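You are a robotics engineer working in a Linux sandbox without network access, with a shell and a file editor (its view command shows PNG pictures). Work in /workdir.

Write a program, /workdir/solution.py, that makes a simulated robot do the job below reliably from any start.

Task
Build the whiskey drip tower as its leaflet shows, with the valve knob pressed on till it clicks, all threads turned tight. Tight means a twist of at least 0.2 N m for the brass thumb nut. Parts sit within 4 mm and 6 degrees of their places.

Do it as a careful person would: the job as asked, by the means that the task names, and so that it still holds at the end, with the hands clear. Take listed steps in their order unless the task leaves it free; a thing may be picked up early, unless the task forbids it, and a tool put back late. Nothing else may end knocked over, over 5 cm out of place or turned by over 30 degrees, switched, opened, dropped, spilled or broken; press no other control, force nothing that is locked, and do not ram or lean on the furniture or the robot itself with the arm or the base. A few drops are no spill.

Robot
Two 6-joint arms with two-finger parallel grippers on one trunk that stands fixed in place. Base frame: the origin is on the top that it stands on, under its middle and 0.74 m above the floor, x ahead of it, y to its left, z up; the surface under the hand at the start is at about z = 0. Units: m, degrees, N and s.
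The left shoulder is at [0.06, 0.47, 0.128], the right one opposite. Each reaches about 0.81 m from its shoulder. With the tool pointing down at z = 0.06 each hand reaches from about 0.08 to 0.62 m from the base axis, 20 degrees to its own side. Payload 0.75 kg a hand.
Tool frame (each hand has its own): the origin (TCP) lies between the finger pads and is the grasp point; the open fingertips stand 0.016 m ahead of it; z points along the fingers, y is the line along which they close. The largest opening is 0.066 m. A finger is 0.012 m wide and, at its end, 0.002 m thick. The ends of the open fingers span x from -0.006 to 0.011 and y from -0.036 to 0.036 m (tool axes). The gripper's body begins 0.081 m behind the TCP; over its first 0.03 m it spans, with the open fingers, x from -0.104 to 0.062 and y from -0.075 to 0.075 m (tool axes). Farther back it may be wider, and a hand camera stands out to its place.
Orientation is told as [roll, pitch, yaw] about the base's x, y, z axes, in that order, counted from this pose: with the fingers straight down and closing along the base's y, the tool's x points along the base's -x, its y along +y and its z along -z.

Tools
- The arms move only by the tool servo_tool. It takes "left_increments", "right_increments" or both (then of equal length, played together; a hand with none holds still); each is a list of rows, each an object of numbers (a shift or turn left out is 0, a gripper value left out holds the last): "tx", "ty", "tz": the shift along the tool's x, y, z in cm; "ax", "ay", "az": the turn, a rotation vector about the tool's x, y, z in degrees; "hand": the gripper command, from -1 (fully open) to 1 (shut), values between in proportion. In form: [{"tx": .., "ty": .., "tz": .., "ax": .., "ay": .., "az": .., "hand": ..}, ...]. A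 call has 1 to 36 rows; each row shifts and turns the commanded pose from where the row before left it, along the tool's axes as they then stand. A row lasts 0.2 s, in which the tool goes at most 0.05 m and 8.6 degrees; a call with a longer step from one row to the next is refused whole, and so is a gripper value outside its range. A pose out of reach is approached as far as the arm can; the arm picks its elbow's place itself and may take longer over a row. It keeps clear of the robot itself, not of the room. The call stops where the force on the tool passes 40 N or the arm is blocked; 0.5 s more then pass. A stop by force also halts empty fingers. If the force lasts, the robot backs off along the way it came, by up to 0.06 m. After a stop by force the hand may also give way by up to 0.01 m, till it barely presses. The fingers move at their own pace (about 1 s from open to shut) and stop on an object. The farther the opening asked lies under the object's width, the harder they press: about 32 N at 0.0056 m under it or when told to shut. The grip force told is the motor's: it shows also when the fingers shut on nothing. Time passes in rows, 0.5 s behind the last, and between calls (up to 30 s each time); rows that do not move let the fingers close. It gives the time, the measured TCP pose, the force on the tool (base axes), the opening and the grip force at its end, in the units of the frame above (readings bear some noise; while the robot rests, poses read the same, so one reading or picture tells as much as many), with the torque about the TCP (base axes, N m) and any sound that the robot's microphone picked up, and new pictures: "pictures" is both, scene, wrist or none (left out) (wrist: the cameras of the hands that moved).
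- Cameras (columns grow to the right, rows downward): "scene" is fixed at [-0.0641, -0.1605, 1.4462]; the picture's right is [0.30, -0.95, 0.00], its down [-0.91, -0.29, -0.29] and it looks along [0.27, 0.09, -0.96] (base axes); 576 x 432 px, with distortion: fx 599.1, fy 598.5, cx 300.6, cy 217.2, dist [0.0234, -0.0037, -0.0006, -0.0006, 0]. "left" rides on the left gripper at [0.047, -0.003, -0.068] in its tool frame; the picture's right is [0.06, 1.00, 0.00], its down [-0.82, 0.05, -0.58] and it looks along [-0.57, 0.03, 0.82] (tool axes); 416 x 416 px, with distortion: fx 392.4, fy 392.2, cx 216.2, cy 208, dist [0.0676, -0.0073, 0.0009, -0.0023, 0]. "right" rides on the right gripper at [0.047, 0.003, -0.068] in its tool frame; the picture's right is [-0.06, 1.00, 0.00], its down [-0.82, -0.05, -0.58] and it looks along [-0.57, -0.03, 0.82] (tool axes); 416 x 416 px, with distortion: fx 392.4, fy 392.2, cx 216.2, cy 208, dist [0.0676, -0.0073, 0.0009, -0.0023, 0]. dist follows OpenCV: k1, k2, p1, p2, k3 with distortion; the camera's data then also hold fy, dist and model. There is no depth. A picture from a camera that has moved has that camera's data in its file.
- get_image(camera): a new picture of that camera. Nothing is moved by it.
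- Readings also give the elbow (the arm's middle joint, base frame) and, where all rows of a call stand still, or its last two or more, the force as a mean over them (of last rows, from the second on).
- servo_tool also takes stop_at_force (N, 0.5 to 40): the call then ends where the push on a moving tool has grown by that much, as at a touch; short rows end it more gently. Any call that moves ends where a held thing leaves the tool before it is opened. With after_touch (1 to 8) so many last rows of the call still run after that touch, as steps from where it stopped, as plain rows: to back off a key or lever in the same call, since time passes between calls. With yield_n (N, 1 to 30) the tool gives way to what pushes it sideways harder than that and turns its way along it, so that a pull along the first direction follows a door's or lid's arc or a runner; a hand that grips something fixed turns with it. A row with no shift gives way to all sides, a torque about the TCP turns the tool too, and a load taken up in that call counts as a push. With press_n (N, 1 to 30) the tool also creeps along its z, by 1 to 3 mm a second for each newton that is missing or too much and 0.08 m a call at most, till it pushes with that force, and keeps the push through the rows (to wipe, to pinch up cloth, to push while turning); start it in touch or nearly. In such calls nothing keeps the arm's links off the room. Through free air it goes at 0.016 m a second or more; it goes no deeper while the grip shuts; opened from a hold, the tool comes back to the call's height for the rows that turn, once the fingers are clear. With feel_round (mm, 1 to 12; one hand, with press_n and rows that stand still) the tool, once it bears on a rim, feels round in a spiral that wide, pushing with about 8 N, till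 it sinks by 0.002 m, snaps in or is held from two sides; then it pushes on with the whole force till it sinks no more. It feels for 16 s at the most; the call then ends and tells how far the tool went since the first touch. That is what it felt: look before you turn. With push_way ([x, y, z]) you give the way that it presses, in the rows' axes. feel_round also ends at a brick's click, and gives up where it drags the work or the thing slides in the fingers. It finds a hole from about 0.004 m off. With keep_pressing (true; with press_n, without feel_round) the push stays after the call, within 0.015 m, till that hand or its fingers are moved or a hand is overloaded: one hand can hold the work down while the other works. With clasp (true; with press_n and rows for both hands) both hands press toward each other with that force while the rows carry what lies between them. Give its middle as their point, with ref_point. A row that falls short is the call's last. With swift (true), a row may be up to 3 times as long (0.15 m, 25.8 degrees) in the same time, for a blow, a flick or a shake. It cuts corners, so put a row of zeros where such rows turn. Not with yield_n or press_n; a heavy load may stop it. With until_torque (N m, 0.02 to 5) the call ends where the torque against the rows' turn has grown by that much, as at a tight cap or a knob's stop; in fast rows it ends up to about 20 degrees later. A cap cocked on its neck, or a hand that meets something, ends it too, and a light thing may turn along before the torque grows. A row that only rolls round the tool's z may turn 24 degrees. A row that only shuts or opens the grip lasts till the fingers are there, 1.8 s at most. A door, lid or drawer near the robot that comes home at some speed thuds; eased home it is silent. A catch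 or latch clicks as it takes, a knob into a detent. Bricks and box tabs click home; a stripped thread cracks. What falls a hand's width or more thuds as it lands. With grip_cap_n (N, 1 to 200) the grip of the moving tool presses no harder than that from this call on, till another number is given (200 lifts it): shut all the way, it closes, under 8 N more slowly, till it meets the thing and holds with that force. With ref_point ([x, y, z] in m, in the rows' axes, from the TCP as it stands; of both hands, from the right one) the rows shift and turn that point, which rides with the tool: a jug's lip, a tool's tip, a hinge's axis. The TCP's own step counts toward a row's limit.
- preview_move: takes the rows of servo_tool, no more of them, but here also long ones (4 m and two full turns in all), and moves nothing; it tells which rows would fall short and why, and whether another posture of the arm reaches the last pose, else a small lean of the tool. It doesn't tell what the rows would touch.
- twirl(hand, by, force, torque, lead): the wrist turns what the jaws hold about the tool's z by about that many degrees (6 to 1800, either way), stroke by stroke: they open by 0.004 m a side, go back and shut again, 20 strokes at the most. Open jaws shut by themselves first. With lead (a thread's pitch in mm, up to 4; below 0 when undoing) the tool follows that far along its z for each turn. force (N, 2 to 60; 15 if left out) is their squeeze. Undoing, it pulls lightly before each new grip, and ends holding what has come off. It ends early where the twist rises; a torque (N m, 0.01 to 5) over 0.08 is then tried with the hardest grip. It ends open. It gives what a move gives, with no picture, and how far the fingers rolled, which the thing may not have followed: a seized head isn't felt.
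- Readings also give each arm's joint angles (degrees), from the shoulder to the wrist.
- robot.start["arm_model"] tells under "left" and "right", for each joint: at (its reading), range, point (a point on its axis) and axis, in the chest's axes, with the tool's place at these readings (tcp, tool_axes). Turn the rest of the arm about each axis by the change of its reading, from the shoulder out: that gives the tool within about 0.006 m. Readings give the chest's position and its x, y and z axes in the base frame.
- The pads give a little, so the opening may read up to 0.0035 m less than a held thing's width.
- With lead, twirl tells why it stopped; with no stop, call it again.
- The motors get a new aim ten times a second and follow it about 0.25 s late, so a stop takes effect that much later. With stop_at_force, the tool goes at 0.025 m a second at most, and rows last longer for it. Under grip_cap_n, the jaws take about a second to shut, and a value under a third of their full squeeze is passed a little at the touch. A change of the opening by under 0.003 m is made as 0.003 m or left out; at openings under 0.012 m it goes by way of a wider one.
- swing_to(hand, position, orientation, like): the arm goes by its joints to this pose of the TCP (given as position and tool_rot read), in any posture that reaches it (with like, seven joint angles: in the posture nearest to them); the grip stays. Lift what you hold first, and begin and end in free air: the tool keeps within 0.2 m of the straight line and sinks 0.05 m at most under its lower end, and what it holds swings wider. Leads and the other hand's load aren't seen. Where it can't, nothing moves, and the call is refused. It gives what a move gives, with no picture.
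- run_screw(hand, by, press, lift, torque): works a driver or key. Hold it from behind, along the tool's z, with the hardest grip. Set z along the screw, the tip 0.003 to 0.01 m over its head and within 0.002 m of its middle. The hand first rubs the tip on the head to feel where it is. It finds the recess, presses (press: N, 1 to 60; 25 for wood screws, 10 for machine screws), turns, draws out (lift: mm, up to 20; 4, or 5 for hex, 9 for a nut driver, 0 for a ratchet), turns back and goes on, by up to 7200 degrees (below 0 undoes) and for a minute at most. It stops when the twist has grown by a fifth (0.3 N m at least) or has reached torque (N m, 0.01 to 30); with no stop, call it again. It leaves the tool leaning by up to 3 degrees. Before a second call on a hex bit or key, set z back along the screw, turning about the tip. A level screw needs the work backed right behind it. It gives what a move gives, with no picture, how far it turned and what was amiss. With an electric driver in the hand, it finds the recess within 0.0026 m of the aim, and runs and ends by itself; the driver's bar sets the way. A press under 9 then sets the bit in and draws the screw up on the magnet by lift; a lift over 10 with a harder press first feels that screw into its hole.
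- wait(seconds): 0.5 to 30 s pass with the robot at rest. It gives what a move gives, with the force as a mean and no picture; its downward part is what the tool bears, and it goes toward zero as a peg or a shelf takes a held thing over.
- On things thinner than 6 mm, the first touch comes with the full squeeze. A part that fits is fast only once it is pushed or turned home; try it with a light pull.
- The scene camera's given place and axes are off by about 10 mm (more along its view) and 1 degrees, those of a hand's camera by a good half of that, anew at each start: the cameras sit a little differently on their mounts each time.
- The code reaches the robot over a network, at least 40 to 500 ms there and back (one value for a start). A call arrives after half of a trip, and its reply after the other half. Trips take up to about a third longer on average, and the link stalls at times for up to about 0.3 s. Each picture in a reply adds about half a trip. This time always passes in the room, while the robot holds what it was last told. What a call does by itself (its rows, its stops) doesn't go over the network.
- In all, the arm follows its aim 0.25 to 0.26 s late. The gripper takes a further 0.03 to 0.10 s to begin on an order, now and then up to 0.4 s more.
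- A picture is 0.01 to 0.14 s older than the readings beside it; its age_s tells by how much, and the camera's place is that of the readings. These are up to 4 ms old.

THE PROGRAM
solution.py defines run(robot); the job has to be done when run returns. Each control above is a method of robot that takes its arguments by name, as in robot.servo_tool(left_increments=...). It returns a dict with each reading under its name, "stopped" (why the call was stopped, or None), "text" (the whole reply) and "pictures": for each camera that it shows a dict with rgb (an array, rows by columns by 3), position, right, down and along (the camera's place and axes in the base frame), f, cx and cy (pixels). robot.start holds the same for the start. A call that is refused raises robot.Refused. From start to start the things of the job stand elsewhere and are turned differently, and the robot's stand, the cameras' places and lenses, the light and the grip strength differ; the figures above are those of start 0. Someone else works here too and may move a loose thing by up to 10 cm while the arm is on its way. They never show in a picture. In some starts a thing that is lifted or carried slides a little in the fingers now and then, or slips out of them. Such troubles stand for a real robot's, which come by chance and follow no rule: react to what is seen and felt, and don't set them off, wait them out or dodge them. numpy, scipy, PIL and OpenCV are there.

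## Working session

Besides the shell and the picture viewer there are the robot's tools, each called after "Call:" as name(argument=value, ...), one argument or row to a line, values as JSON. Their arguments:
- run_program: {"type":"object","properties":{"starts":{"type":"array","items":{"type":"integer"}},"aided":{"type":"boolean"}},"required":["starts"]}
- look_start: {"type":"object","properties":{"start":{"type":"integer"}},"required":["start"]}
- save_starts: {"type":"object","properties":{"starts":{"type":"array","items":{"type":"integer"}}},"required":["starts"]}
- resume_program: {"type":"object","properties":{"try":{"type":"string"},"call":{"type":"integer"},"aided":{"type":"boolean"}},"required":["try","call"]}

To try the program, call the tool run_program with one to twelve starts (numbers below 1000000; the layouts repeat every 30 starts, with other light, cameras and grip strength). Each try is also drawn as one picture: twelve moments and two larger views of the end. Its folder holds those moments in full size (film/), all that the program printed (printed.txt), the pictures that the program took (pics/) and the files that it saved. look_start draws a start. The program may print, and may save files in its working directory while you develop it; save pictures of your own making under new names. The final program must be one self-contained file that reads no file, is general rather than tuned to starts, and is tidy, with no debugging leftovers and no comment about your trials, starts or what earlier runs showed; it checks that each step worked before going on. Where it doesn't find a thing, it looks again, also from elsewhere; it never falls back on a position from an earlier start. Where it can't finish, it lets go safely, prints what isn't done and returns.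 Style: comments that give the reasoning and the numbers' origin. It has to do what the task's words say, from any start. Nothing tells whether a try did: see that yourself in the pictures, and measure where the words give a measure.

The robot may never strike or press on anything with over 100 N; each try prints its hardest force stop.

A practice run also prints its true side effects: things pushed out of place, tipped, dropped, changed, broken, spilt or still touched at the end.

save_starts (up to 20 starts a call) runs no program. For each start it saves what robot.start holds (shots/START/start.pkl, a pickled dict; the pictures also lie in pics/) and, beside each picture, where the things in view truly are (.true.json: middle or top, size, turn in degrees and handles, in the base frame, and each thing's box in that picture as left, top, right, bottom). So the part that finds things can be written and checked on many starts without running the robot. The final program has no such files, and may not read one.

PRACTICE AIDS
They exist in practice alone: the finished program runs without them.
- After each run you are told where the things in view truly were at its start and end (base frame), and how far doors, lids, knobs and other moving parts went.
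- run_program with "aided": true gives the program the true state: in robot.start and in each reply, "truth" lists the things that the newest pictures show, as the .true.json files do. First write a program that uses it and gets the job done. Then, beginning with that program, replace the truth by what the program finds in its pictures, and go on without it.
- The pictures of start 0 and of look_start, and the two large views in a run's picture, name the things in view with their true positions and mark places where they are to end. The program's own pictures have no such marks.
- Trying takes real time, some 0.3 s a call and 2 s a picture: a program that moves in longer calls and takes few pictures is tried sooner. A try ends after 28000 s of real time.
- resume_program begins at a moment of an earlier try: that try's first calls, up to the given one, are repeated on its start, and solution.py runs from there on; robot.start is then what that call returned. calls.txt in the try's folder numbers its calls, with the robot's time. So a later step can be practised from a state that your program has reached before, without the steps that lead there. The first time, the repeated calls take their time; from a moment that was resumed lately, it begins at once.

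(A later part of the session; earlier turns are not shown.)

```bash
cd /workdir; cat src/a_base.py src/b_arm.py
```

```text
import collections
import contextlib
import copy
import functools
import itertools
import math
import re

import cv2
import numpy as np
from scipy import linalg, ndimage, optimize
from scipy.sparse import csgraph
from scipy.spatial.transform import Rotation

MM = 0.001
DEG = math.pi / 180
UP = np.array([0.0, 0.0, 1.0])


class Trouble(Exception):
    """A step went wrong; the caller may look again and have another go."""


class NoWay(Trouble):
    """No free way or grasp was found."""


class Stopped(Trouble):
    """The robot ended a move early: by force, by torque, or because the load left the hand."""


# ---------------------------------------------------------------- geometry

def turn(axis, angle):
    """Rotation matrices about coordinate axis 0, 1 or 2, for one angle or an array of them."""
    angle = np.asarray(angle, float)
    i, j = (axis + 1) % 3, (axis + 2) % 3
    matrix = np.zeros(angle.shape + (3, 3))
    matrix[..., axis, axis] = 1
    matrix[..., i, i] = matrix[..., j, j] = np.cos(angle)
    matrix[..., j, i] = np.sin(angle)
    matrix[..., i, j] = -np.sin(angle)
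    return matrix


def frame(position=(0, 0, 0), rotation=np.eye(3)):
    """4 x 4 poses from positions and rotation matrices (both may be stacks)."""
    position, rotation = np.asarray(position, float), np.asarray(rotation, float)
    pose = np.zeros(np.broadcast_shapes(position.shape[:-1], rotation.shape[:-2]) + (4, 4))
    pose[..., :3, :3] = rotation
    pose[..., :3, 3] = position
    pose[..., 3, 3] = 1
    return pose


def turn_pose(yaw):
    return frame(rotation=turn(2, yaw))


def inverse(pose):
    rotation = np.swapaxes(pose[..., :3, :3], -1, -2)
    return frame(-(rotation @ pose[..., :3, 3:])[..., 0], rotation)


def nudge(six):
    """The pose made of a shift (first three numbers) and a rotation vector."""
    return frame(six[:3], cv2.Rodrigues(np.array(six[3:6], float))[0])


def rotation_vector(rotation):
    return Rotation.from_matrix(rotation).as_rotvec()


def carry(pose, points):
    """Points given in a pose's own axes, in the axes that the pose is given in."""
    return np.asarray(points, float) @ np.swapaxes(pose[..., :3, :3], -1, -2) + (
        pose[..., None, :3, 3] if pose.ndim > 2 else pose[:3, 3])


def raised(pose, height):
    return frame((0, 0, height)) @ pose


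def length(vectors):
    return np.linalg.norm(vectors, axis=-1)


def unit(vectors):
    return vectors / np.maximum(length(vectors), 1e-12)[..., None]


def tilt_of(pose):
    return math.acos(np.clip(pose[2, 2], -1, 1))


def yaw_of(pose):
    return math.atan2(pose[1, 0], pose[0, 0])


def leaning(heading, lean):
    """Tool axes with the fingers closing level and leaning from straight down toward `heading`.

    A positive lean has the hand's camera on top, a negative one has it underneath.
    """
    return turn(2, heading) @ turn(1, math.pi - np.asarray(lean)) @ turn(2, math.pi)


def upright_to(axis):
    """The rotation that tips z onto `axis` by the shortest way."""
    axis = unit(np.asarray(axis, float))
    hinge = np.array([-axis[1], axis[0], 0.0])
    hinge = unit(hinge) if length(hinge) > 1e-9 else np.array([1.0, 0.0, 0.0])
    return cv2.Rodrigues(hinge * math.acos(np.clip(axis[2], -1, 1)))[0]


def between(start, end, step, swing):
    """Poses on the straight way from `start` to `end` (both included), at most `step` and `swing` apart."""
    shift, spin = end[:3, 3] - start[:3, 3], rotation_vector(start[:3, :3].T @ end[:3, :3])
    share = np.linspace(0, 1, 2 + int(max(length(shift) / step, length(spin) / swing)))[:, None]
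    return frame(start[:3, 3] + share * shift, start[:3, :3] @ Rotation.from_rotvec(share * spin).as_matrix())


# ---------------------------------------------------------------- the arms

# Link lengths and joint ranges are those of robot.start["arm_model"], unwound to all joints at zero.
UPPER_ARM = np.array([0.05955, 0.0, 0.3])
FOREARM, HAND = 0.3, 0.1997
FULL_REACH = 0.601      # from shoulder to wrist, with the elbow at the end of the range below
# The ranges keep some degrees off the stops, off the stretched elbow (11 degrees) and off the
# straight wrist, where the robot's own solver could jump to another posture.
JOINT_LOW = np.array([-170, -95, 26, -165, 14, -171]) * DEG
JOINT_HIGH = np.array([170, 66, 172, 165, 122, 171]) * DEG
RUN_UP = np.array([0.6, 1.6, 1.4, 0.9, 1.0, 0.8]) * DEG     # enough to take each joint out of its sticking
STIFFNESS = np.array([290, 290, 310, 90, 115, 25])  # N m per radian: torque read over how far a joint trails
OPEN = 0.066


def deadband(joints):
    """How far each joint's command has to lead before friction lets it follow.

    Measured by coming to the same posture from both sides. The shoulder's grows with the arm's weight on it.
    """
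    elbow_reach = (turn(1, joints[1]) @ UPPER_ARM)[0]
    return np.array([0.14, np.clip(0.52 + 1.75 * elbow_reach, 0.25, 0.92), 0.36, 0.15, 0.2, 0.13]) * DEG


class Arm:
    """One arm: its true kinematics (found by calibration) and its moves in joint space."""

    def __init__(self, link, name):
        self.link, self.name = link, name
        self.side = 1.0 if name == "right" else -1.0
        self.shoulder = np.array([0.06, -0.47 * self.side, 0.128])
        self.offset = np.zeros(6)       # true joint angles less the read ones
        self.base = np.eye(4)           # small error in the place of the whole arm
        self.told_mount = inverse(self.read_pose()) @ told_camera(link.reading["pictures"][name])
        self.mount = self.told_mount    # the camera's true place in the tool's axes
        self.aim = self.joints          # the joints' command, leaving aside what holds up the arm's weight
        # The last pose arrived at, the way each joint came to it, and the trim of the aim that it took.
        self.goal, self.sense, self.trim = self.tool, np.zeros(6), np.zeros(6)
        self.opening = OPEN             # the room that the fingers take up
        self.load = None                # the part in the hand
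        self.hold = np.eye(4)           # its pose in the tool's axes
        self.grasp = None               # and how it was taken

    def chain(self, joints):
        """Elbow, wrist and tool pose of the ideal arm."""
        q = np.moveaxis(np.asarray(joints, float), -1, 0)
        axes = turn(2, self.side * q[0]) @ turn(1, q[1])
        elbow = self.shoulder + axes @ UPPER_ARM
        axes = axes @ turn(1, q[2])
        wrist = elbow + FOREARM * axes[..., 2]
        axes = axes @ turn(2, self.side * q[3]) @ turn(1, q[4]) @ turn(2, self.side * q[5])
        return elbow, wrist, frame(wrist + HAND * axes[..., 2], axes)

    def unchain(self, pose):
        """Joints of the ideal arm for a tool pose, elbow up; NaN where it is out of reach."""
        reach = pose[..., :3, 3] - HAND * pose[..., :3, 2] - self.shoulder
        upper, crook = length(UPPER_ARM), math.atan2(UPPER_ARM[0], UPPER_ARM[2])
        cosine = ((reach ** 2).sum(-1) - upper ** 2 - FOREARM ** 2) / (2 * upper * FOREARM)
        bend = np.arccos(np.where(abs(cosine) <= 1, cosine, np.nan))
        waist = np.arctan2(reach[..., 1], reach[..., 0])
        lift = (np.arctan2(length(reach[..., :2]), reach[..., 2]) - crook
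                - np.arctan2(FOREARM * np.sin(bend), upper + FOREARM * np.cos(bend)))
        rest = np.swapaxes(turn(2, waist) @ turn(1, lift + bend + crook), -1, -2) @ pose[..., :3, :3]
        return np.stack([self.side * waist, lift, bend + crook,
                         self.side * np.arctan2(rest[..., 1, 2], rest[..., 0, 2]),
                         np.arccos(np.clip(rest[..., 2, 2], -1, 1)),
                         self.side * np.arctan2(rest[..., 2, 1], -rest[..., 2, 0])], -1)

    def tool_at(self, joints):
        return self.base @ self.chain(joints + self.offset)[2]

    def joints_for(self, pose):
        return self.unchain(inverse(self.base) @ pose) - self.offset

    @staticmethod
    def in_range(joints, slack=0.0):
        """Whether postures keep to the ranges, with the block on the gripper off the forearm and the wrist off
        the waist's axis, where the waist's angle would be left to chance."""
        _, lift, elbow, _, bend, roll = np.moveaxis(joints, -1, 0)
        outward = turn(1, lift)[..., 0, :] @ UPPER_ARM + FOREARM * np.sin(lift + elbow)
        return (((joints > JOINT_LOW - slack) & (joints < JOINT_HIGH + slack)).all(-1) & (outward > 0.08 - 0.3 * slack)
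                & (bend < 102 * DEG + np.maximum(abs(roll) - 35 * DEG, 0) / 2 + slack))

    def read_pose(self):
        reading = self.link.reading
        angles = Rotation.from_euler("xyz", reading[self.name + "_tool_rot"], degrees=True)
        return frame(reading[self.name + "_position"], angles.as_matrix() @ np.diag([-1.0, 1.0, -1.0]))

    def finer_joints(self, pose):
        """The pose is told more finely than the joint angles, so take them from it where that agrees."""
        told = np.delete(self.link.reading[self.name + "_joint angles"], 2) * DEG
        joints = self.unchain(pose)
        return joints if (abs(joints - told) < 0.5 * DEG).all() else told

    @property
    def joints(self):
        return self.finer_joints(self.read_pose())

    @property
    def tool(self):
        return self.tool_at(self.joints)

    @property
    def width(self):
        return self.link.reading[self.name + "_grip_width"]

    @property
    def holding(self):
        """Whether the fingers stand as they should on the load; the pads give by up to 3.5 mm."""
        return self.load is not None and -4.5 * MM < self.width - self.grasp.width < 2 * MM

    @property
    def force(self):
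        return np.array(self.link.reading[self.name + "_wrist_force"])

    def twist_about(self, point):
        """The torque on the tool about the upright line through a point, friction included."""
        moment = self.link.reading[self.name + "_moment"]
        return (moment + np.cross(self.tool[:3, 3] - point, self.force))[2]

    def play(self, aims, **options):
        """Commands joint aims, one a row, counted on from the last aim."""
        poses, rows = self.chain(np.vstack([self.aim, aims]))[2], []
        for start, end in zip(poses, poses[1:]):
            # A row may go 0.05 m and turn 8.6 degrees.
            pieces = between(start, end, 0.048, 8.4 * DEG)
            for step in inverse(pieces[:-1]) @ pieces[1:]:
                values = np.r_[step[:3, 3] * 100, rotation_vector(step[:3, :3]) / DEG]
                rows.append(dict(zip(("tx", "ty", "tz", "ax", "ay", "az"), map(float, values))))
        for first in range(0, len(rows), 36):
            reading = self.link.call("servo_tool", **{self.name + "_increments": rows[first:first + 36]}, **options)
            if reading["stopped"]:
                self.stay()
                raise Stopped("the %s arm was stopped: %s" % (self.name, reading["stopped"]))
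        self.aim = np.array(aims[-1])
        track(self) #D

    @staticmethod
    def led(path, here, sense):
        """Aims for waypoints, with each joint led by its deadband in the sense (-1 to 1) that it last moved in."""
        aims = []
        for joints in path:
            moving = abs(joints - here) > 0.03 * DEG
            sense = np.where(moving, np.sign(joints - here), sense)
            here = np.where(moving, joints, here)
            aims.append(joints + sense * deadband(joints))
        return np.array(aims)

    def follow(self, path, **options):
        """Goes through joint waypoints. Any lag beyond the deadband is put down to sag and made up for."""
        here = self.joints
        sense = np.clip((self.aim - here) / deadband(here), -1, 1)
        self.aim = here + sense * deadband(here)
        self.play(self.led(path, here, sense), **options)

    def paced(self, corners, step=0.03, swing=6 * DEG):
        """Waypoints along a polyline in joint space, eased in and out so that the arm does not overshoot."""
        corners = np.vstack([self.joints, corners])
        fine = np.vstack([np.linspace(a, b, 2 + int(abs(b - a).max() / DEG))[1:]
                          for a, b in zip(corners, corners[1:])])
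        fine = np.vstack([corners[0], fine])
        poses = self.chain(fine)[2]
        steps = inverse(poses[:-1]) @ poses[1:]
        effort = np.maximum(length(steps[:, :3, 3]) / step, length(rotation_vector(steps[:, :3, :3])) / swing)
        effort = np.r_[0, np.cumsum(np.maximum(effort, abs(np.diff(fine, axis=0)).max(1) / (12 * DEG)) + 1e-9)]
        speeds = np.ones(math.ceil(effort[-1] + 0.9) + (effort[-1] > 1))
        speeds[0] = 0.6
        speeds[-1] = 0.3
        if len(speeds) > 2:
            speeds[-2] = 0.7
        marks = np.cumsum(speeds) / speeds.sum() * effort[-1]
        return np.stack([np.interp(marks, effort, column) for column in fine.T], -1)

    def straight(self, goal):
        """Joint waypoints that keep the tool on the straight way to a pose."""
        return self.joints_for(between(self.tool, goal, 0.01, 3 * DEG)[1:])

    def glide(self, goal, step=0.02, **options):
        """Moves the tool straight to a pose."""
        path = self.straight(goal)
        if not self.in_range(path, 3.5 * DEG).all() or abs(np.diff(np.vstack([self.joints, path]), axis=0)).max() > 1:
            raise NoWay("the %s arm cannot follow a straight way" % self.name)
        self.follow(self.paced(path, step), **options)

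    def miss(self, goal):
        """How far the underside of the load, or else the TCP, is from where it would be with the tool at a pose."""
        point = self.hold[:3, 3] if self.load else np.zeros(3)
        return carry(goal, point) - carry(self.tool, point)

    def arrive(self, goal, way, tolerance=0.7 * MM):
        """Brings the tool to rest at a pose, ready to go on along `way`.

        Friction stops a joint short by an amount that is hard to foresee but, to half a millimetre, the same
        after the same run-up. So the run-up is repeated, with the aim trimmed by the mean of what was missed.
        """
        end, start = self.joints_for(np.array([goal, frame(-0.014 * way) @ goal]))
        if not self.in_range(np.array([start, end]), 3 * DEG).all() or abs(end - self.joints).max() > 40 * DEG:
            raise NoWay("the %s arm cannot get there" % self.name)
        sense = np.where(end > start, 1, -1)
        first = start - sense * np.maximum(RUN_UP - abs(end - start), 0)
        trim = lead = sense * deadband(end)
        ramp = np.vstack([first - 2 * lead, np.linspace(first, end, 7)])
        self.follow(self.paced([first], 0.02))
        for gain in (0.8, 0.55, 0.4, 0.3):
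            self.play(ramp + trim)
            miss = self.miss(goal)
            say('      arrive', miss / MM) #D
            trim = trim + (0.9 if length(miss) > 2.5 * MM else gain) * (end - self.joints)
            if length(miss - way * (miss @ way)) < tolerance and abs(miss @ way) < 3 * tolerance:
                break
        # After a run-up each joint trails its command by just the deadband, which ties the aim to the joints again.
        self.trim = (end + trim - self.aim) / 2 + self.joints - end
        self.aim, self.goal, self.sense = self.joints + lead, goal, sense

    def edge_down(self, goal):
        """Like `arrive`, for a load that is on a rod and cannot be swung about: the run-up is straight up and down."""
        top = raised(goal, 9 * MM)
        for _ in range(4):
            self.go_through(np.vstack([between(self.goal, top, 6 * MM, DEG), between(top, goal, 2 * MM, DEG)[1:]]))
            miss = self.miss(goal)
            say('      edge', miss / MM, 'F', self.force) #D
            if length(miss * (1, 1, 0.3)) < 0.55 * MM:
                break
            self.trim = self.better_trim()

    def go_through(self, poses, trims=None, **options):
        """Goes on from the last arrival, which is about the first of the poses, with its trim or with one for each row."""
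        path = self.joints_for(poses)
        if not self.in_range(path, 4 * DEG).all():
            raise NoWay("the %s arm cannot go on" % self.name)
        aims = self.led(path[1:], path[0], self.sense)
        trims = [self.trim] if trims is None else trims
        self.play(aims + trims, **options)
        self.goal, self.sense, self.trim = poses[-1], np.sign(aims[-1] - path[-1]), trims[-1]

    def go_on(self, goal, step=0.008, **options):
        self.go_through(between(self.goal, goal, step, 5 * DEG), **options)
        say('      go_on', self.miss(goal) / MM, 'F', self.force) #D

    def better_trim(self):
        """The trim that would make up for about half of what the last move has missed its goal by.

        A tool that has stayed high may be bearing on something, so only a little of that miss counts.
        """
        held_up = max(-self.miss(self.goal)[2] - 2 * MM, 0)
        return self.trim + 0.6 * (self.joints_for(raised(self.goal, held_up)) - self.joints)

    def stay(self):
        """Takes the tool's present pose as the last arrival, after the robot has moved it by its own feeling."""
        self.aim, self.goal = self.joints, self.tool
        self.trim = -self.sense * deadband(self.aim)

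    def press(self, way, force, rows=4, **options):
        """Lets the robot creep along `way` until it pushes with a force."""
        before = self.tool #D
        reading = self.link.call("servo_tool", **{self.name + "_increments": [{"tz": 0.0}] * rows}, press_n=force,
                                 push_way=[float(part) for part in way @ self.tool[:3, :3]], **options)
        say('      press', (self.tool[:3, 3] - before[:3, 3]) / MM, 'F', self.force) #D
        self.stay()
        return reading

    def bear_down(self, force, pose):
        """Pushes the load straight down at its middle, from a pose at or next to the tool's own.

        The arm is far stiffer along the hand than across it, so aiming lower would push sideways as much as down.
        Instead each joint is wound up like a spring, by the torque that the force asks of it.
        """
        here = self.joints_for(pose)
        postures = np.vstack([here, here + 1e-4 * np.eye(6)])
        heights = carry(self.tool_at(postures) @ self.hold, [self.load.shape.middle])[:, 0, 2]
        wind = -force * (heights[1:] - heights[0]) / 1e-4 / STIFFNESS
        self.play(np.linspace(self.aim, here + wind + np.clip(3 * wind, -deadband(here), deadband(here)), 6)[1:])

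    def grip(self, opening, **options):
        """Sets the fingers to an opening; 0 shuts them on whatever lies between."""
        hand = float(np.clip(1 - 2 * opening / OPEN, -1, 1))
        self.link.call("servo_tool", **{self.name + "_increments": [{"hand": hand}]}, **options)
        self.opening = self.width

    def look(self):
        picture = self.link.robot.get_image(camera=self.name)["pictures"][self.name]
        joints = self.finer_joints(told_camera(picture) @ inverse(self.told_mount))
        return View(picture, self, joints)


class Link:
    """The robot and its latest readings."""

    def __init__(self, robot):
        self.robot, self.reading = robot, robot.start
        self.clicked = False    # whether a click has been heard since this was last cleared

    def call(self, control, **arguments):
        try:
            self.reading = getattr(self.robot, control)(**arguments)
        except self.robot.Refused as refusal:
            raise Trouble("%s was refused: %s" % (control, refusal))
        note(self.reading) #D
        self.clicked |= bool(re.search("heard.*(snap|click)", self.reading["text"]))
        return self.reading
```

```bash
cd /workdir; cat src/c_view.py src/d_cal.py src/g_shape.py src/h_parts.py
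```

```text
# ---------------------------------------------------------------- pictures

def told_camera(picture):
    axes = np.array([picture["right"], picture["down"], picture["along"]], float).T
    left, _, right = np.linalg.svd(axes)
    return frame(picture["position"], left @ right)


# The corners of a finger (tool axes; y counts from its pad).
FINGER_CORNERS = np.array([(side * x, y, z) for side in (-1, 1) for x, y, z in (
    (6, 0, 17), (6, 3, 17), (12, 0, 0), (12, 9, 0), (17, 3, -20), (17, 19, -20), (24, 6, -45), (24, 27, -45))]) * MM


EDGE_FLOOR = 0.05   # change of log colour over a pixel; grain and wood texture stay about at this
MAP_RIM = 40        # empty pixels around an edge map, so that a shifted outline never runs off it


class View:
    """A picture of a hand's camera with the lens's distortion taken out, and where it was taken."""

    def __init__(self, picture, arm, joints):
        self.focal = np.array([picture["f"], picture.get("fy", picture["f"])])
        self.centre = np.array([picture["cx"], picture["cy"]])
        lens = np.array([[self.focal[0], 0, self.centre[0]], [0, self.focal[1], self.centre[1]], [0, 0, 1]])
        self.size = np.array(picture["rgb"].shape[1::-1])
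        maps = cv2.initUndistortRectifyMap(lens, np.array(picture.get("dist", np.zeros(5)), float), None,
                                           lens, tuple(self.size), cv2.CV_32FC1)
        self.rgb = cv2.remap(np.asarray(picture["rgb"], np.uint8), *maps, cv2.INTER_CUBIC,
                             borderMode=cv2.BORDER_REPLICATE)
        self.arm, self.joints, self.opening = arm, joints, arm.width
        self.place()

    def place(self):
        self.tool = self.arm.tool_at(self.joints)
        self.pose = self.tool @ self.arm.mount

    @property
    def eye(self):
        return self.pose[:3, 3]

    def project(self, points):
        local = (np.asarray(points, float) - self.eye) @ self.pose[:3, :3]
        return local[..., :2] / np.maximum(local[..., 2:], 1e-3) * self.focal + self.centre

    def bearings(self, pixels):
        """Directions through pixels, in the camera's axes."""
        flat = (np.asarray(pixels, float) - self.centre) / self.focal
        return np.concatenate([flat, np.ones(flat.shape[:-1] + (1,))], -1)

    def soft(self):
        """Log colours, in which an edge is as strong in shade as in light."""
        return cv2.GaussianBlur(np.log(self.rgb.astype(np.float32) + 20), (0, 0), 0.7)

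    def wood(self):
        """The colour of the table, which fills the redder part of any picture."""
        colours = self.soft[::6, ::6].reshape(-1, 3)
        redness = colours[:, 0] - colours[:, 2]
        return np.median(colours[redness > np.percentile(redness, 90) - 0.2], 0)

    def unhidden(self):
        """Where the hand's own fingers are not in the picture."""
        mask = np.ones(self.size[::-1], np.uint8)
        mask[:4] = mask[-4:] = mask[:, :4] = mask[:, -4:] = 0
        for side in (1, -1):
            corners = (FINGER_CORNERS + (0, self.opening / 2, 0)) * (1, side, 1)
            pixels = self.project(carry(self.pose @ inverse(self.arm.mount), corners))
            outline = cv2.convexHull(np.round(np.clip(pixels, -4000, 4000)).astype(np.int32))
            cv2.polylines(cv2.fillConvexPoly(mask, outline, 0), [outline], True, 0, 15)
        return mask > 0

    def edge_maps(self):
        """Half-size maps, one for each of eight directions, of how well a line that way lies on an edge.

        Edges across the direction count against it, so that speckle and print come out near nothing.
        """
        slopes = np.stack([cv2.Sobel(self.soft, cv2.CV_32F, i, 1 - i, scale=1 / 8) for i in (1, 0)])
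        dx, dy = np.take_along_axis(slopes, np.square(slopes).sum(0).argmax(-1)[None, ..., None], -1)[..., 0]
        thin = cv2.Canny((dx * 1e4).astype(np.int16), (dy * 1e4).astype(np.int16), 100, 100, L2gradient=True) > 0
        size = np.hypot(dx, dy)
        strength = np.clip(size / (0.6 * EDGE_FLOOR) - 0.4, 0, 1) * (thin & self.unhidden) / (size ** 2 + 1e-9)
        cosine, sine = (cv2.GaussianBlur(5 * strength * part, (0, 0), 2)[::2, ::2]
                        for part in (dy * dy - dx * dx, -2 * dx * dy))
        angle = np.arange(8)[:, None, None] * math.pi / 4
        maps = np.clip(cosine * np.cos(angle) + sine * np.sin(angle), -0.5, 1)
        return np.pad((100 * maps).astype(np.int8), ((0, 0), (MAP_RIM, MAP_RIM), (MAP_RIM, MAP_RIM)))

    def prepared(self):
        """Works out what copies of this view can share."""
        return self if self.soft.size and self.unhidden.size else None

    def clear_at(self, pixels):
        column, row = np.moveaxis(np.clip(np.round(pixels), 0, self.size - 1).astype(int), -1, 0)
        return self.unhidden[row, column]

    def shows(self, points):
        """Which points are in the picture. The camera lies between the pads, so they hide nothing else that does."""
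        pixels = self.project(points)
        framed = ((pixels > 4) & (pixels < self.size - 5)).all(-1) & ((points - self.eye) @ self.pose[:3, 2] > 0.03)
        gripped = abs((points - self.tool[:3, 3]) @ self.tool[:3, 1]) < self.opening / 2 + 1.5 * MM
        return framed & (self.clear_at(pixels) | gripped)

    def from_above(self, centre, height, half, pitch):
        """The level plane at `height` as seen from straight above: columns along x, rows along y."""
        line = np.arange(-half, half, pitch)
        x, y = np.meshgrid(centre[0] + line, centre[1] + line)
        pixels = self.project(np.stack([x, y, np.full_like(x, height)], -1))
        return sample(self.rgb, pixels, cv2.INTER_CUBIC), self.clear_at(pixels)


def sample(image, pixels, how=cv2.INTER_LINEAR):
    return cv2.remap(image, np.asarray(pixels, np.float32), None, how, borderMode=cv2.BORDER_REPLICATE)


# ---------------------------------------------------------------- calibration on the granite

SLAB_TOP = 0.018
SPECKLE_PITCH = 0.7 * MM    # about one pixel of a view from above the rods


def granite_in(view, centre, half, pitch=1.5 * MM):
    """Where a view shows busy texture that is paler than the wood: only the slab has that over a hand's width."""
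    top, seen = view.from_above(centre, SLAB_TOP, half, pitch)
    top = np.log(top.astype(np.float32) + 20)
    grey = top.mean(-1)
    busy = cv2.GaussianBlur(abs(grey - cv2.GaussianBlur(grey, (0, 0), 2)), (0, 0), 2)
    blueness = np.diff(view.soft[::8, ::8, ::2])
    pale = cv2.GaussianBlur(top[..., 2] - top[..., 0], (0, 0), 3) > np.percentile(blueness, 15) + 0.25
    return (busy > 0.04) & pale & seen, seen


def speckles(view, centre, half=0.14):
    """SIFT features of the slab's plane around `centre`: bearings in the camera's axes, and descriptors."""
    top, seen = view.from_above(centre, SLAB_TOP, half, SPECKLE_PITCH)
    granite = cv2.resize(granite_in(view, centre, half)[0].astype(np.uint8), seen.shape[::-1])
    mask = cv2.erode(granite & seen, np.ones((5, 5), np.uint8))
    spots, descriptors = cv2.SIFT_create(contrastThreshold=0.03).detectAndCompute(
        cv2.cvtColor(top, cv2.COLOR_RGB2GRAY), mask)
    if len(spots) < 8:
        return np.zeros((0, 3)), np.zeros((0, 128), np.float32)
    places = np.array([spot.pt for spot in spots]) * SPECKLE_PITCH - half + centre[:2]
    return view.bearings(view.project(np.c_[places, np.full(len(places), SLAB_TOP)])), descriptors


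def on_slab(poses, bearings):
    rays = (poses[..., :3, :3] @ bearings[..., None])[..., 0]
    return poses[..., :2, 3] + rays[..., :2] * (SLAB_TOP - poses[..., 2, 3:]) / rays[..., 2:]


def pair_up(first, second):
    """Index pairs of descriptors that match clearly better than any other (Lowe's ratio)."""
    if min(len(first), len(second)) < 8:
        return np.zeros((0, 2), int)
    found = cv2.BFMatcher().knnMatch(first, second, k=2)
    return np.array([(a.queryIdx, a.trainIdx) for a, b in found if a.distance < 0.78 * b.distance],
                    int).reshape(-1, 2)


def calibrate(views, centre):
    """Finds each arm's joint offsets and camera mount from views of the level, speckled slab.

    The same speckle has to fall on the same spot of the slab from every view. Returns the views that
    took part, and the disagreement that is left, in metres.
    """
    features = [speckles(view, centre) for view in views]
    pairs, bearings = [], []
    for i, j in itertools.combinations(range(len(views)), 2):
        found = pair_up(features[i][1], features[j][1])
        if len(found) < 20:
            continue
        a, b = features[i][0][found[:, 0]], features[j][0][found[:, 1]]
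        _, agree = cv2.findHomography(on_slab(views[i].pose, a) / MM, on_slab(views[j].pose, b) / MM,
                                      cv2.RANSAC, 0.7)
        agree = np.flatnonzero(agree) if agree is not None else []
        if len(agree) >= 20:
            # Speckles come sorted along x, so this spreads a few over what both views show.
            chosen = agree[np.linspace(0, len(agree) - 1, 9).astype(int)]
            pairs += [(i, j)] * len(chosen)
            bearings.append(np.stack([a[chosen], b[chosen]], 1))
    if not pairs:
        raise Trouble("the views of the foot have nothing in common")
    pairs, bearings = np.array(pairs), np.concatenate(bearings)
    arms = sorted({view.arm for view in views}, key=lambda arm: arm.name)
    owner = np.array([arms.index(view.arm) for view in views])
    joints = np.array([view.joints for view in views])
    # Expected sizes: joint offsets, the mount's and the arm base's shift and turn, and a reading's own error.
    per_arm = np.r_[np.array([0.8, 0.6, 0.6, 3, 3, 3]) * DEG, [8 * MM] * 3, [0.6 * DEG] * 3,
                    6 * MM, 6 * MM, 2 * MM, [0.25 * DEG] * 3]
    sizes = np.r_[np.tile(per_arm, len(arms)), np.full(joints.size, 0.05 * DEG)]

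    def cameras(scaled):
        values = scaled * sizes
        read = joints + values[18 * len(arms):].reshape(-1, 6)
        poses = np.zeros((len(views), 4, 4))
        for number, arm in enumerate(arms):
            own = values[18 * number:18 * number + 18]
            arm.offset, arm.mount = own[:6], arm.told_mount @ nudge(own[6:12])
            arm.base = frame(arm.shoulder) @ nudge(own[12:]) @ frame(-arm.shoulder)
            poses[owner == number] = arm.tool_at(read[owner == number]) @ arm.mount
        return poses

    def gaps(scaled):
        spots = on_slab(cameras(scaled)[pairs], bearings)
        return (spots[:, 0] - spots[:, 1]).ravel()

    solution = optimize.least_squares(lambda x: np.r_[gaps(x) / (0.4 * MM), x], np.zeros(len(sizes)),
                                      loss="soft_l1", f_scale=2.0, max_nfev=30, ftol=1e-4).x
    left_over = np.median(abs(gaps(solution)))
    for view, pose in zip(views, cameras(solution)):
        view.place()
        view.pose = pose
    return [views[i] for i in np.unique(pairs)], left_over


# ---------------------------------------------------------------- the shapes of the parts

class Shape:
    """A part's form in its own axes (origin in the middle of its underside), given in millimetres.

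    `turned` lists (x, y, outline) of round pieces; an outline is a closed loop of (radius, height) that
    runs outward along the underside, up the outside and back. `plate` is (low corner, high corner) of a
    flat piece, and `bores` lists (x, y, radius) of the holes through it. `shade` gives the least and the
    greatest (brightness, redness, yellowness) that it shows, in log colours counted from those of the table.
    """

    GRAIN = 0.25 * MM

    def __init__(self, name, shade, outline=None, turned=(), plate=None, bores=(), glassy=False):
        self.name, self.shade, self.glassy = name, np.array(shade), glassy
        self.turned = [(np.array([x, y, 0]) * MM, np.array(loop, float) * MM)
                       for x, y, loop in ([(0, 0, outline)] if outline else turned)]
        self.plate = None if plate is None else np.array(plate, float) * MM
        self.bores = np.array(bores, float).reshape(-1, 3) * MM
        self.round = plate is None
        self.height = max([loop[:, 1].max() for _, loop in self.turned] + ([] if self.round else [self.plate[1, 2]]))
        self.radius = self.turned[0][1][:, 0].max() if self.round else length(self.plate[1, :2])
        self.middle = np.array([0, 0, self.height / 2])
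        self.sections = []
        for _, loop in self.turned:
            section = np.zeros((loop.max(0) / self.GRAIN + 3).astype(int)[::-1], np.uint8)
            self.sections.append(cv2.fillPoly(section, [np.round(loop / self.GRAIN).astype(np.int32)], 1) > 0)
        self.creases = self.find_creases()

    def find_creases(self):
        """Points, directions and outward normals along all sharp edges."""
        found = []

        def circle(centre, radius, height, outward):
            angle = np.linspace(0, 2 * math.pi, int(np.clip(radius / (0.5 * MM), 14, 48)), endpoint=False)
            ray = np.c_[np.cos(angle), np.sin(angle), 0 * angle]
            found.append((centre + radius * ray + height * UP, np.cross(UP, ray), outward[0] * ray + outward[1] * UP))

        for centre, loop in self.turned:
            ways = unit(np.roll(loop, -1, 0) - loop)
            for (radius, height), way in zip(loop, unit(ways + np.roll(ways, 1, 0))):
                if radius > 0:
                    circle(centre, radius, height, (way[1], -way[0]))
        if not self.round:
            for level, side in zip(self.plate[:, 2], (-0.7, 0.7)):
                for x, y, radius in self.bores:
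                    circle(np.array([x, y, 0]), radius, level, (-0.7, side))
                corners = np.array([(self.plate[i, 0], self.plate[j, 1], level)
                                    for i, j in ((0, 0), (1, 0), (1, 1), (0, 1))])
                for start, end in zip(corners, np.roll(corners, -1, 0)):
                    way = np.tile(unit(end - start), (24, 1))
                    found.append((np.linspace(start, end, 26)[1:-1], way, 0.7 * np.cross(way, UP) + side * UP))
        return [np.vstack(column) for column in zip(*found)]

    def bands(self):
        """(centre, radius, bottom, top) of stacked cylinders that enclose the round pieces."""
        bands = []
        for centre, loop in self.turned:
            for start, end in zip(loop, np.roll(loop, -1, 0)):
                if end[1] > start[1]:
                    marks = np.linspace(start, end, 2 + int(abs(end[0] - start[0]) / (6 * MM)))
                    bands += [(centre, max(a[0], b[0]), a[1], b[1]) for a, b in zip(marks, marks[1:])]
        return bands

    def solids(self, pose):
        return [drum(pose @ frame(centre), *size) for centre, *size in self.bands] + (
            [] if self.round else [block(pose, *self.plate)])

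    def skin(self):
        """Points all over the outside, about a centimetre apart."""
        if not self.round:
            x, y = np.meshgrid(*(np.linspace(low, high, 12) for low, high in self.plate.T[:2]))
            return np.c_[x.ravel(), y.ravel(), np.full(x.size, self.plate[:, 2].mean())]
        return np.array([(radius * math.cos(angle), radius * math.sin(angle), height)
                         for _, radius, bottom, top in self.bands
                         for height in np.linspace(bottom, top, 2 + int((top - bottom) / 0.016))
                         for angle in np.linspace(0, 2 * math.pi, 4 + int(radius / 0.004), endpoint=False)])

    def balls(self, pose):
        return np.c_[carry(pose, self.skin), np.full(len(self.skin), 2 * MM)]

    def contains(self, points):
        inside = np.zeros(points.shape[:-1], bool)
        for (centre, _), section in zip(self.turned, self.sections):
            radius = np.hypot(points[..., 0] - centre[0], points[..., 1] - centre[1])
            inside |= section[np.clip(np.round(points[..., 2] / self.GRAIN), -1, section.shape[0] - 1).astype(int),
                              np.minimum(np.round(radius / self.GRAIN), section.shape[1] - 1).astype(int)]
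        if not self.round:
            solid = ((points > self.plate[0]) & (points < self.plate[1])).all(-1)
            for x, y, radius in self.bores:
                solid &= np.hypot(points[..., 0] - x, points[..., 1] - y) > radius
            inside |= solid
        return inside

    def edges(self, eye):
        """Points and directions of the creases and outlines seen from `eye`, and which are seen directly."""
        found = [self.creases]
        for centre, loop in self.turned:
            to_eye = eye - centre
            for start, end in zip(loop, np.roll(loop, -1, 0)):
                run = end - start
                if run[1] < 2.5 * MM:
                    continue
                # A wall's outline lies where its normal is square to the line of sight.
                cosine = (start[0] + run[0] / run[1] * (to_eye[2] - start[1])) / (length(to_eye[:2]) + 1e-9)
                if abs(cosine) > 0.98:
                    continue
                count = int(np.clip(length(run) / (3.5 * MM), 2, 70))
                along = start + (np.arange(count)[:, None] + 0.5) / count * run
                for angle in math.atan2(to_eye[1], to_eye[0]) + np.array([-1, 1]) * math.acos(cosine):
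                    ray = np.array([math.cos(angle), math.sin(angle), 0])
                    way = np.tile(unit(run[0] * ray + run[1] * UP), (count, 1))
                    found.append((centre + along[:, :1] * ray + along[:, 1:] * UP, way, np.tile(ray, (count, 1))))
        points, ways, outward = (np.vstack(column) for column in zip(*found))
        steps = np.arange(0.5, min(2 * self.radius + self.height, 0.09) / MM, 1.8)[:, None, None] * MM
        direct = ~self.contains(points + 0.6 * MM * outward + steps * unit(eye - points)).any(0)
        shown = direct | self.glassy
        return points[shown], ways[shown], direct[shown]


class Part:
    def __init__(self, shape, pose):
        self.shape, self.pose = shape, pose
        self.fitted = False     # whether it is in its place in the tower
        self.astray = False     # whether it has left the place where it was last known

    @property
    def middle(self):
        return carry(self.pose, self.shape.middle)


def tube(bore, outer, height, bevel):
    return [(bore + bevel, 0), (outer, 0), (outer, height), (bore + bevel, height), (bore, height - bevel), (bore, bevel)]


# Forms and shades are as measured in close pictures of the parts.
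PALE, RED = ((-0.5, -2, -1), (2, -0.08, 0.07)), ((-1.2, 0.22, -1), (0.1, 2, 0.08))
BLACK, GREY = ((-3, -1, -1), (-0.3, 0.15, 0.07)), ((-3, -1, -1), (-0.25, -0.22, 0.03))
WOODEN, WALNUT = ((-0.55, -0.2, -1), (0.35, 0.25, 0.07)), ((-0.8, -0.35, -1), (-0.12, 0.08, 0.07))
BRASS, STEEL = ((-0.9, -0.4, 0.07), (1, 2, 1)), ((-0.5, -0.6, -1), (0.4, 0.05, 0.07))
ROD_PLACES = [(0, 55), (-55, -40), (55, -40)]
FOOT = Shape("tower foot", PALE, plate=((-90, -75, 0), (90, 85, 18)),
             turned=[(0, 0, [(29.5, 18), (33, 18), (33, 24), (29.5, 24)])]
             + [(x, y, [(0, 18), (4, 18), (4, 247), (2.8, 250), (0, 250)]) for x, y in ROD_PLACES])
DECK = Shape("walnut tower deck", WALNUT, plate=((-68, -54, 0), (68, 69, 8)),
             bores=[(0, 0, 24.6)] + [(x, y, 5) for x, y in ROD_PLACES])
FLASK = Shape("catch flask", PALE, [(0, 0), (28, 0), (28, 34), (14.8, 54), (14.8, 68), (12.2, 68), (12.2, 53.5),
                                    (25.4, 33.5), (25.4, 3), (0, 3)], glassy=True)
JAR = Shape("clear spice jar", PALE, [(2, 0), (5, 0), (23.7, 13), (23.7, 22), (29, 22), (29, 70), (26, 70), (26, 26),
                                      (2.8, 26)], glassy=True)
TANK = Shape("amber whiskey tank", RED, [(2, 0), (5, 0), (23.7, 13), (23.7, 22), (29, 22), (29, 82), (26.3, 82),
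                                         (26, 26), (4, 26)], glassy=True)
FILTER = Shape("stem filter", PALE, [(0, 0), (24.7, 0), (24.7, 4), (6, 4), (6, 76.5), (4.6, 78), (0, 78)])
BASKET = Shape("spice basket", RED, [(7, 0), (24.7, 0), (24.7, 56), (21.4, 56), (21.4, 4), (7, 4)])
SPREADER = Shape("drip spreader", PALE, [(6.5, 0), (27, 0), (27, 4), (12, 4), (12, 16), (6.5, 16)])
VALVE = Shape("valve rod", STEEL, [(0, 0), (3, 0), (3, 9), (6, 9), (6, 80), (5, 81), (3.5, 81), (3.5, 90), (2.7, 91),
                                   (0, 91)])
LID = Shape("tank lid", WOODEN, [(6.6, 0), (25.3, 0), (25.3, 7), (29, 7), (29, 19), (6.6, 19)])
SHORT = Shape("short copper spacer", RED, tube(4.5, 8, 88, 0.8))
LONG = Shape("long black spacer", BLACK, tube(4.5, 8, 108, 0.8))
NUT = Shape("brass thumb nut", BRASS, [(4.6, 0), (7.5, 0), (7.5, 5.2), (12.8, 5.2), (12.8, 15), (4.6, 15)])
KNOB = Shape("black valve knob", GREY, [(4, 0), (11, 0), (11, 14), (9, 17), (0, 17), (0, 10), (4, 10)])
STAND = Shape("ring stand", WOODEN, [(24.5, 0), (29.5, 0), (29.5, 23), (24.5, 23)])
HELD_VALVE = Shape("valve rod in its holder", STEEL, [(0, 0), (9, 0), (9, 13), (6, 13), (6, 83), (5, 84), (3.5, 84),
                                                      (3.5, 93), (2.7, 94), (0, 94)])
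HOLDER = Shape("valve rod's holder", WOODEN, [(3.5, 0), (9, 0), (9, 13), (3.5, 13)])
TRAY = Shape("tray", WOODEN, plate=((-150, -150, 0), (150, 150, 8)))
STUBBY, SLENDER = (NUT, KNOB, LID, SPREADER), (SHORT, LONG, FILTER, VALVE)
NESTING = [{STAND, JAR}, {STAND, TANK}, {HOLDER, VALVE}]
KIT = [DECK] * 2 + [SHORT, LONG, NUT] * 3 + [FLASK, JAR, FILTER, BASKET, SPREADER, TANK, HELD_VALVE, LID, KNOB]
```

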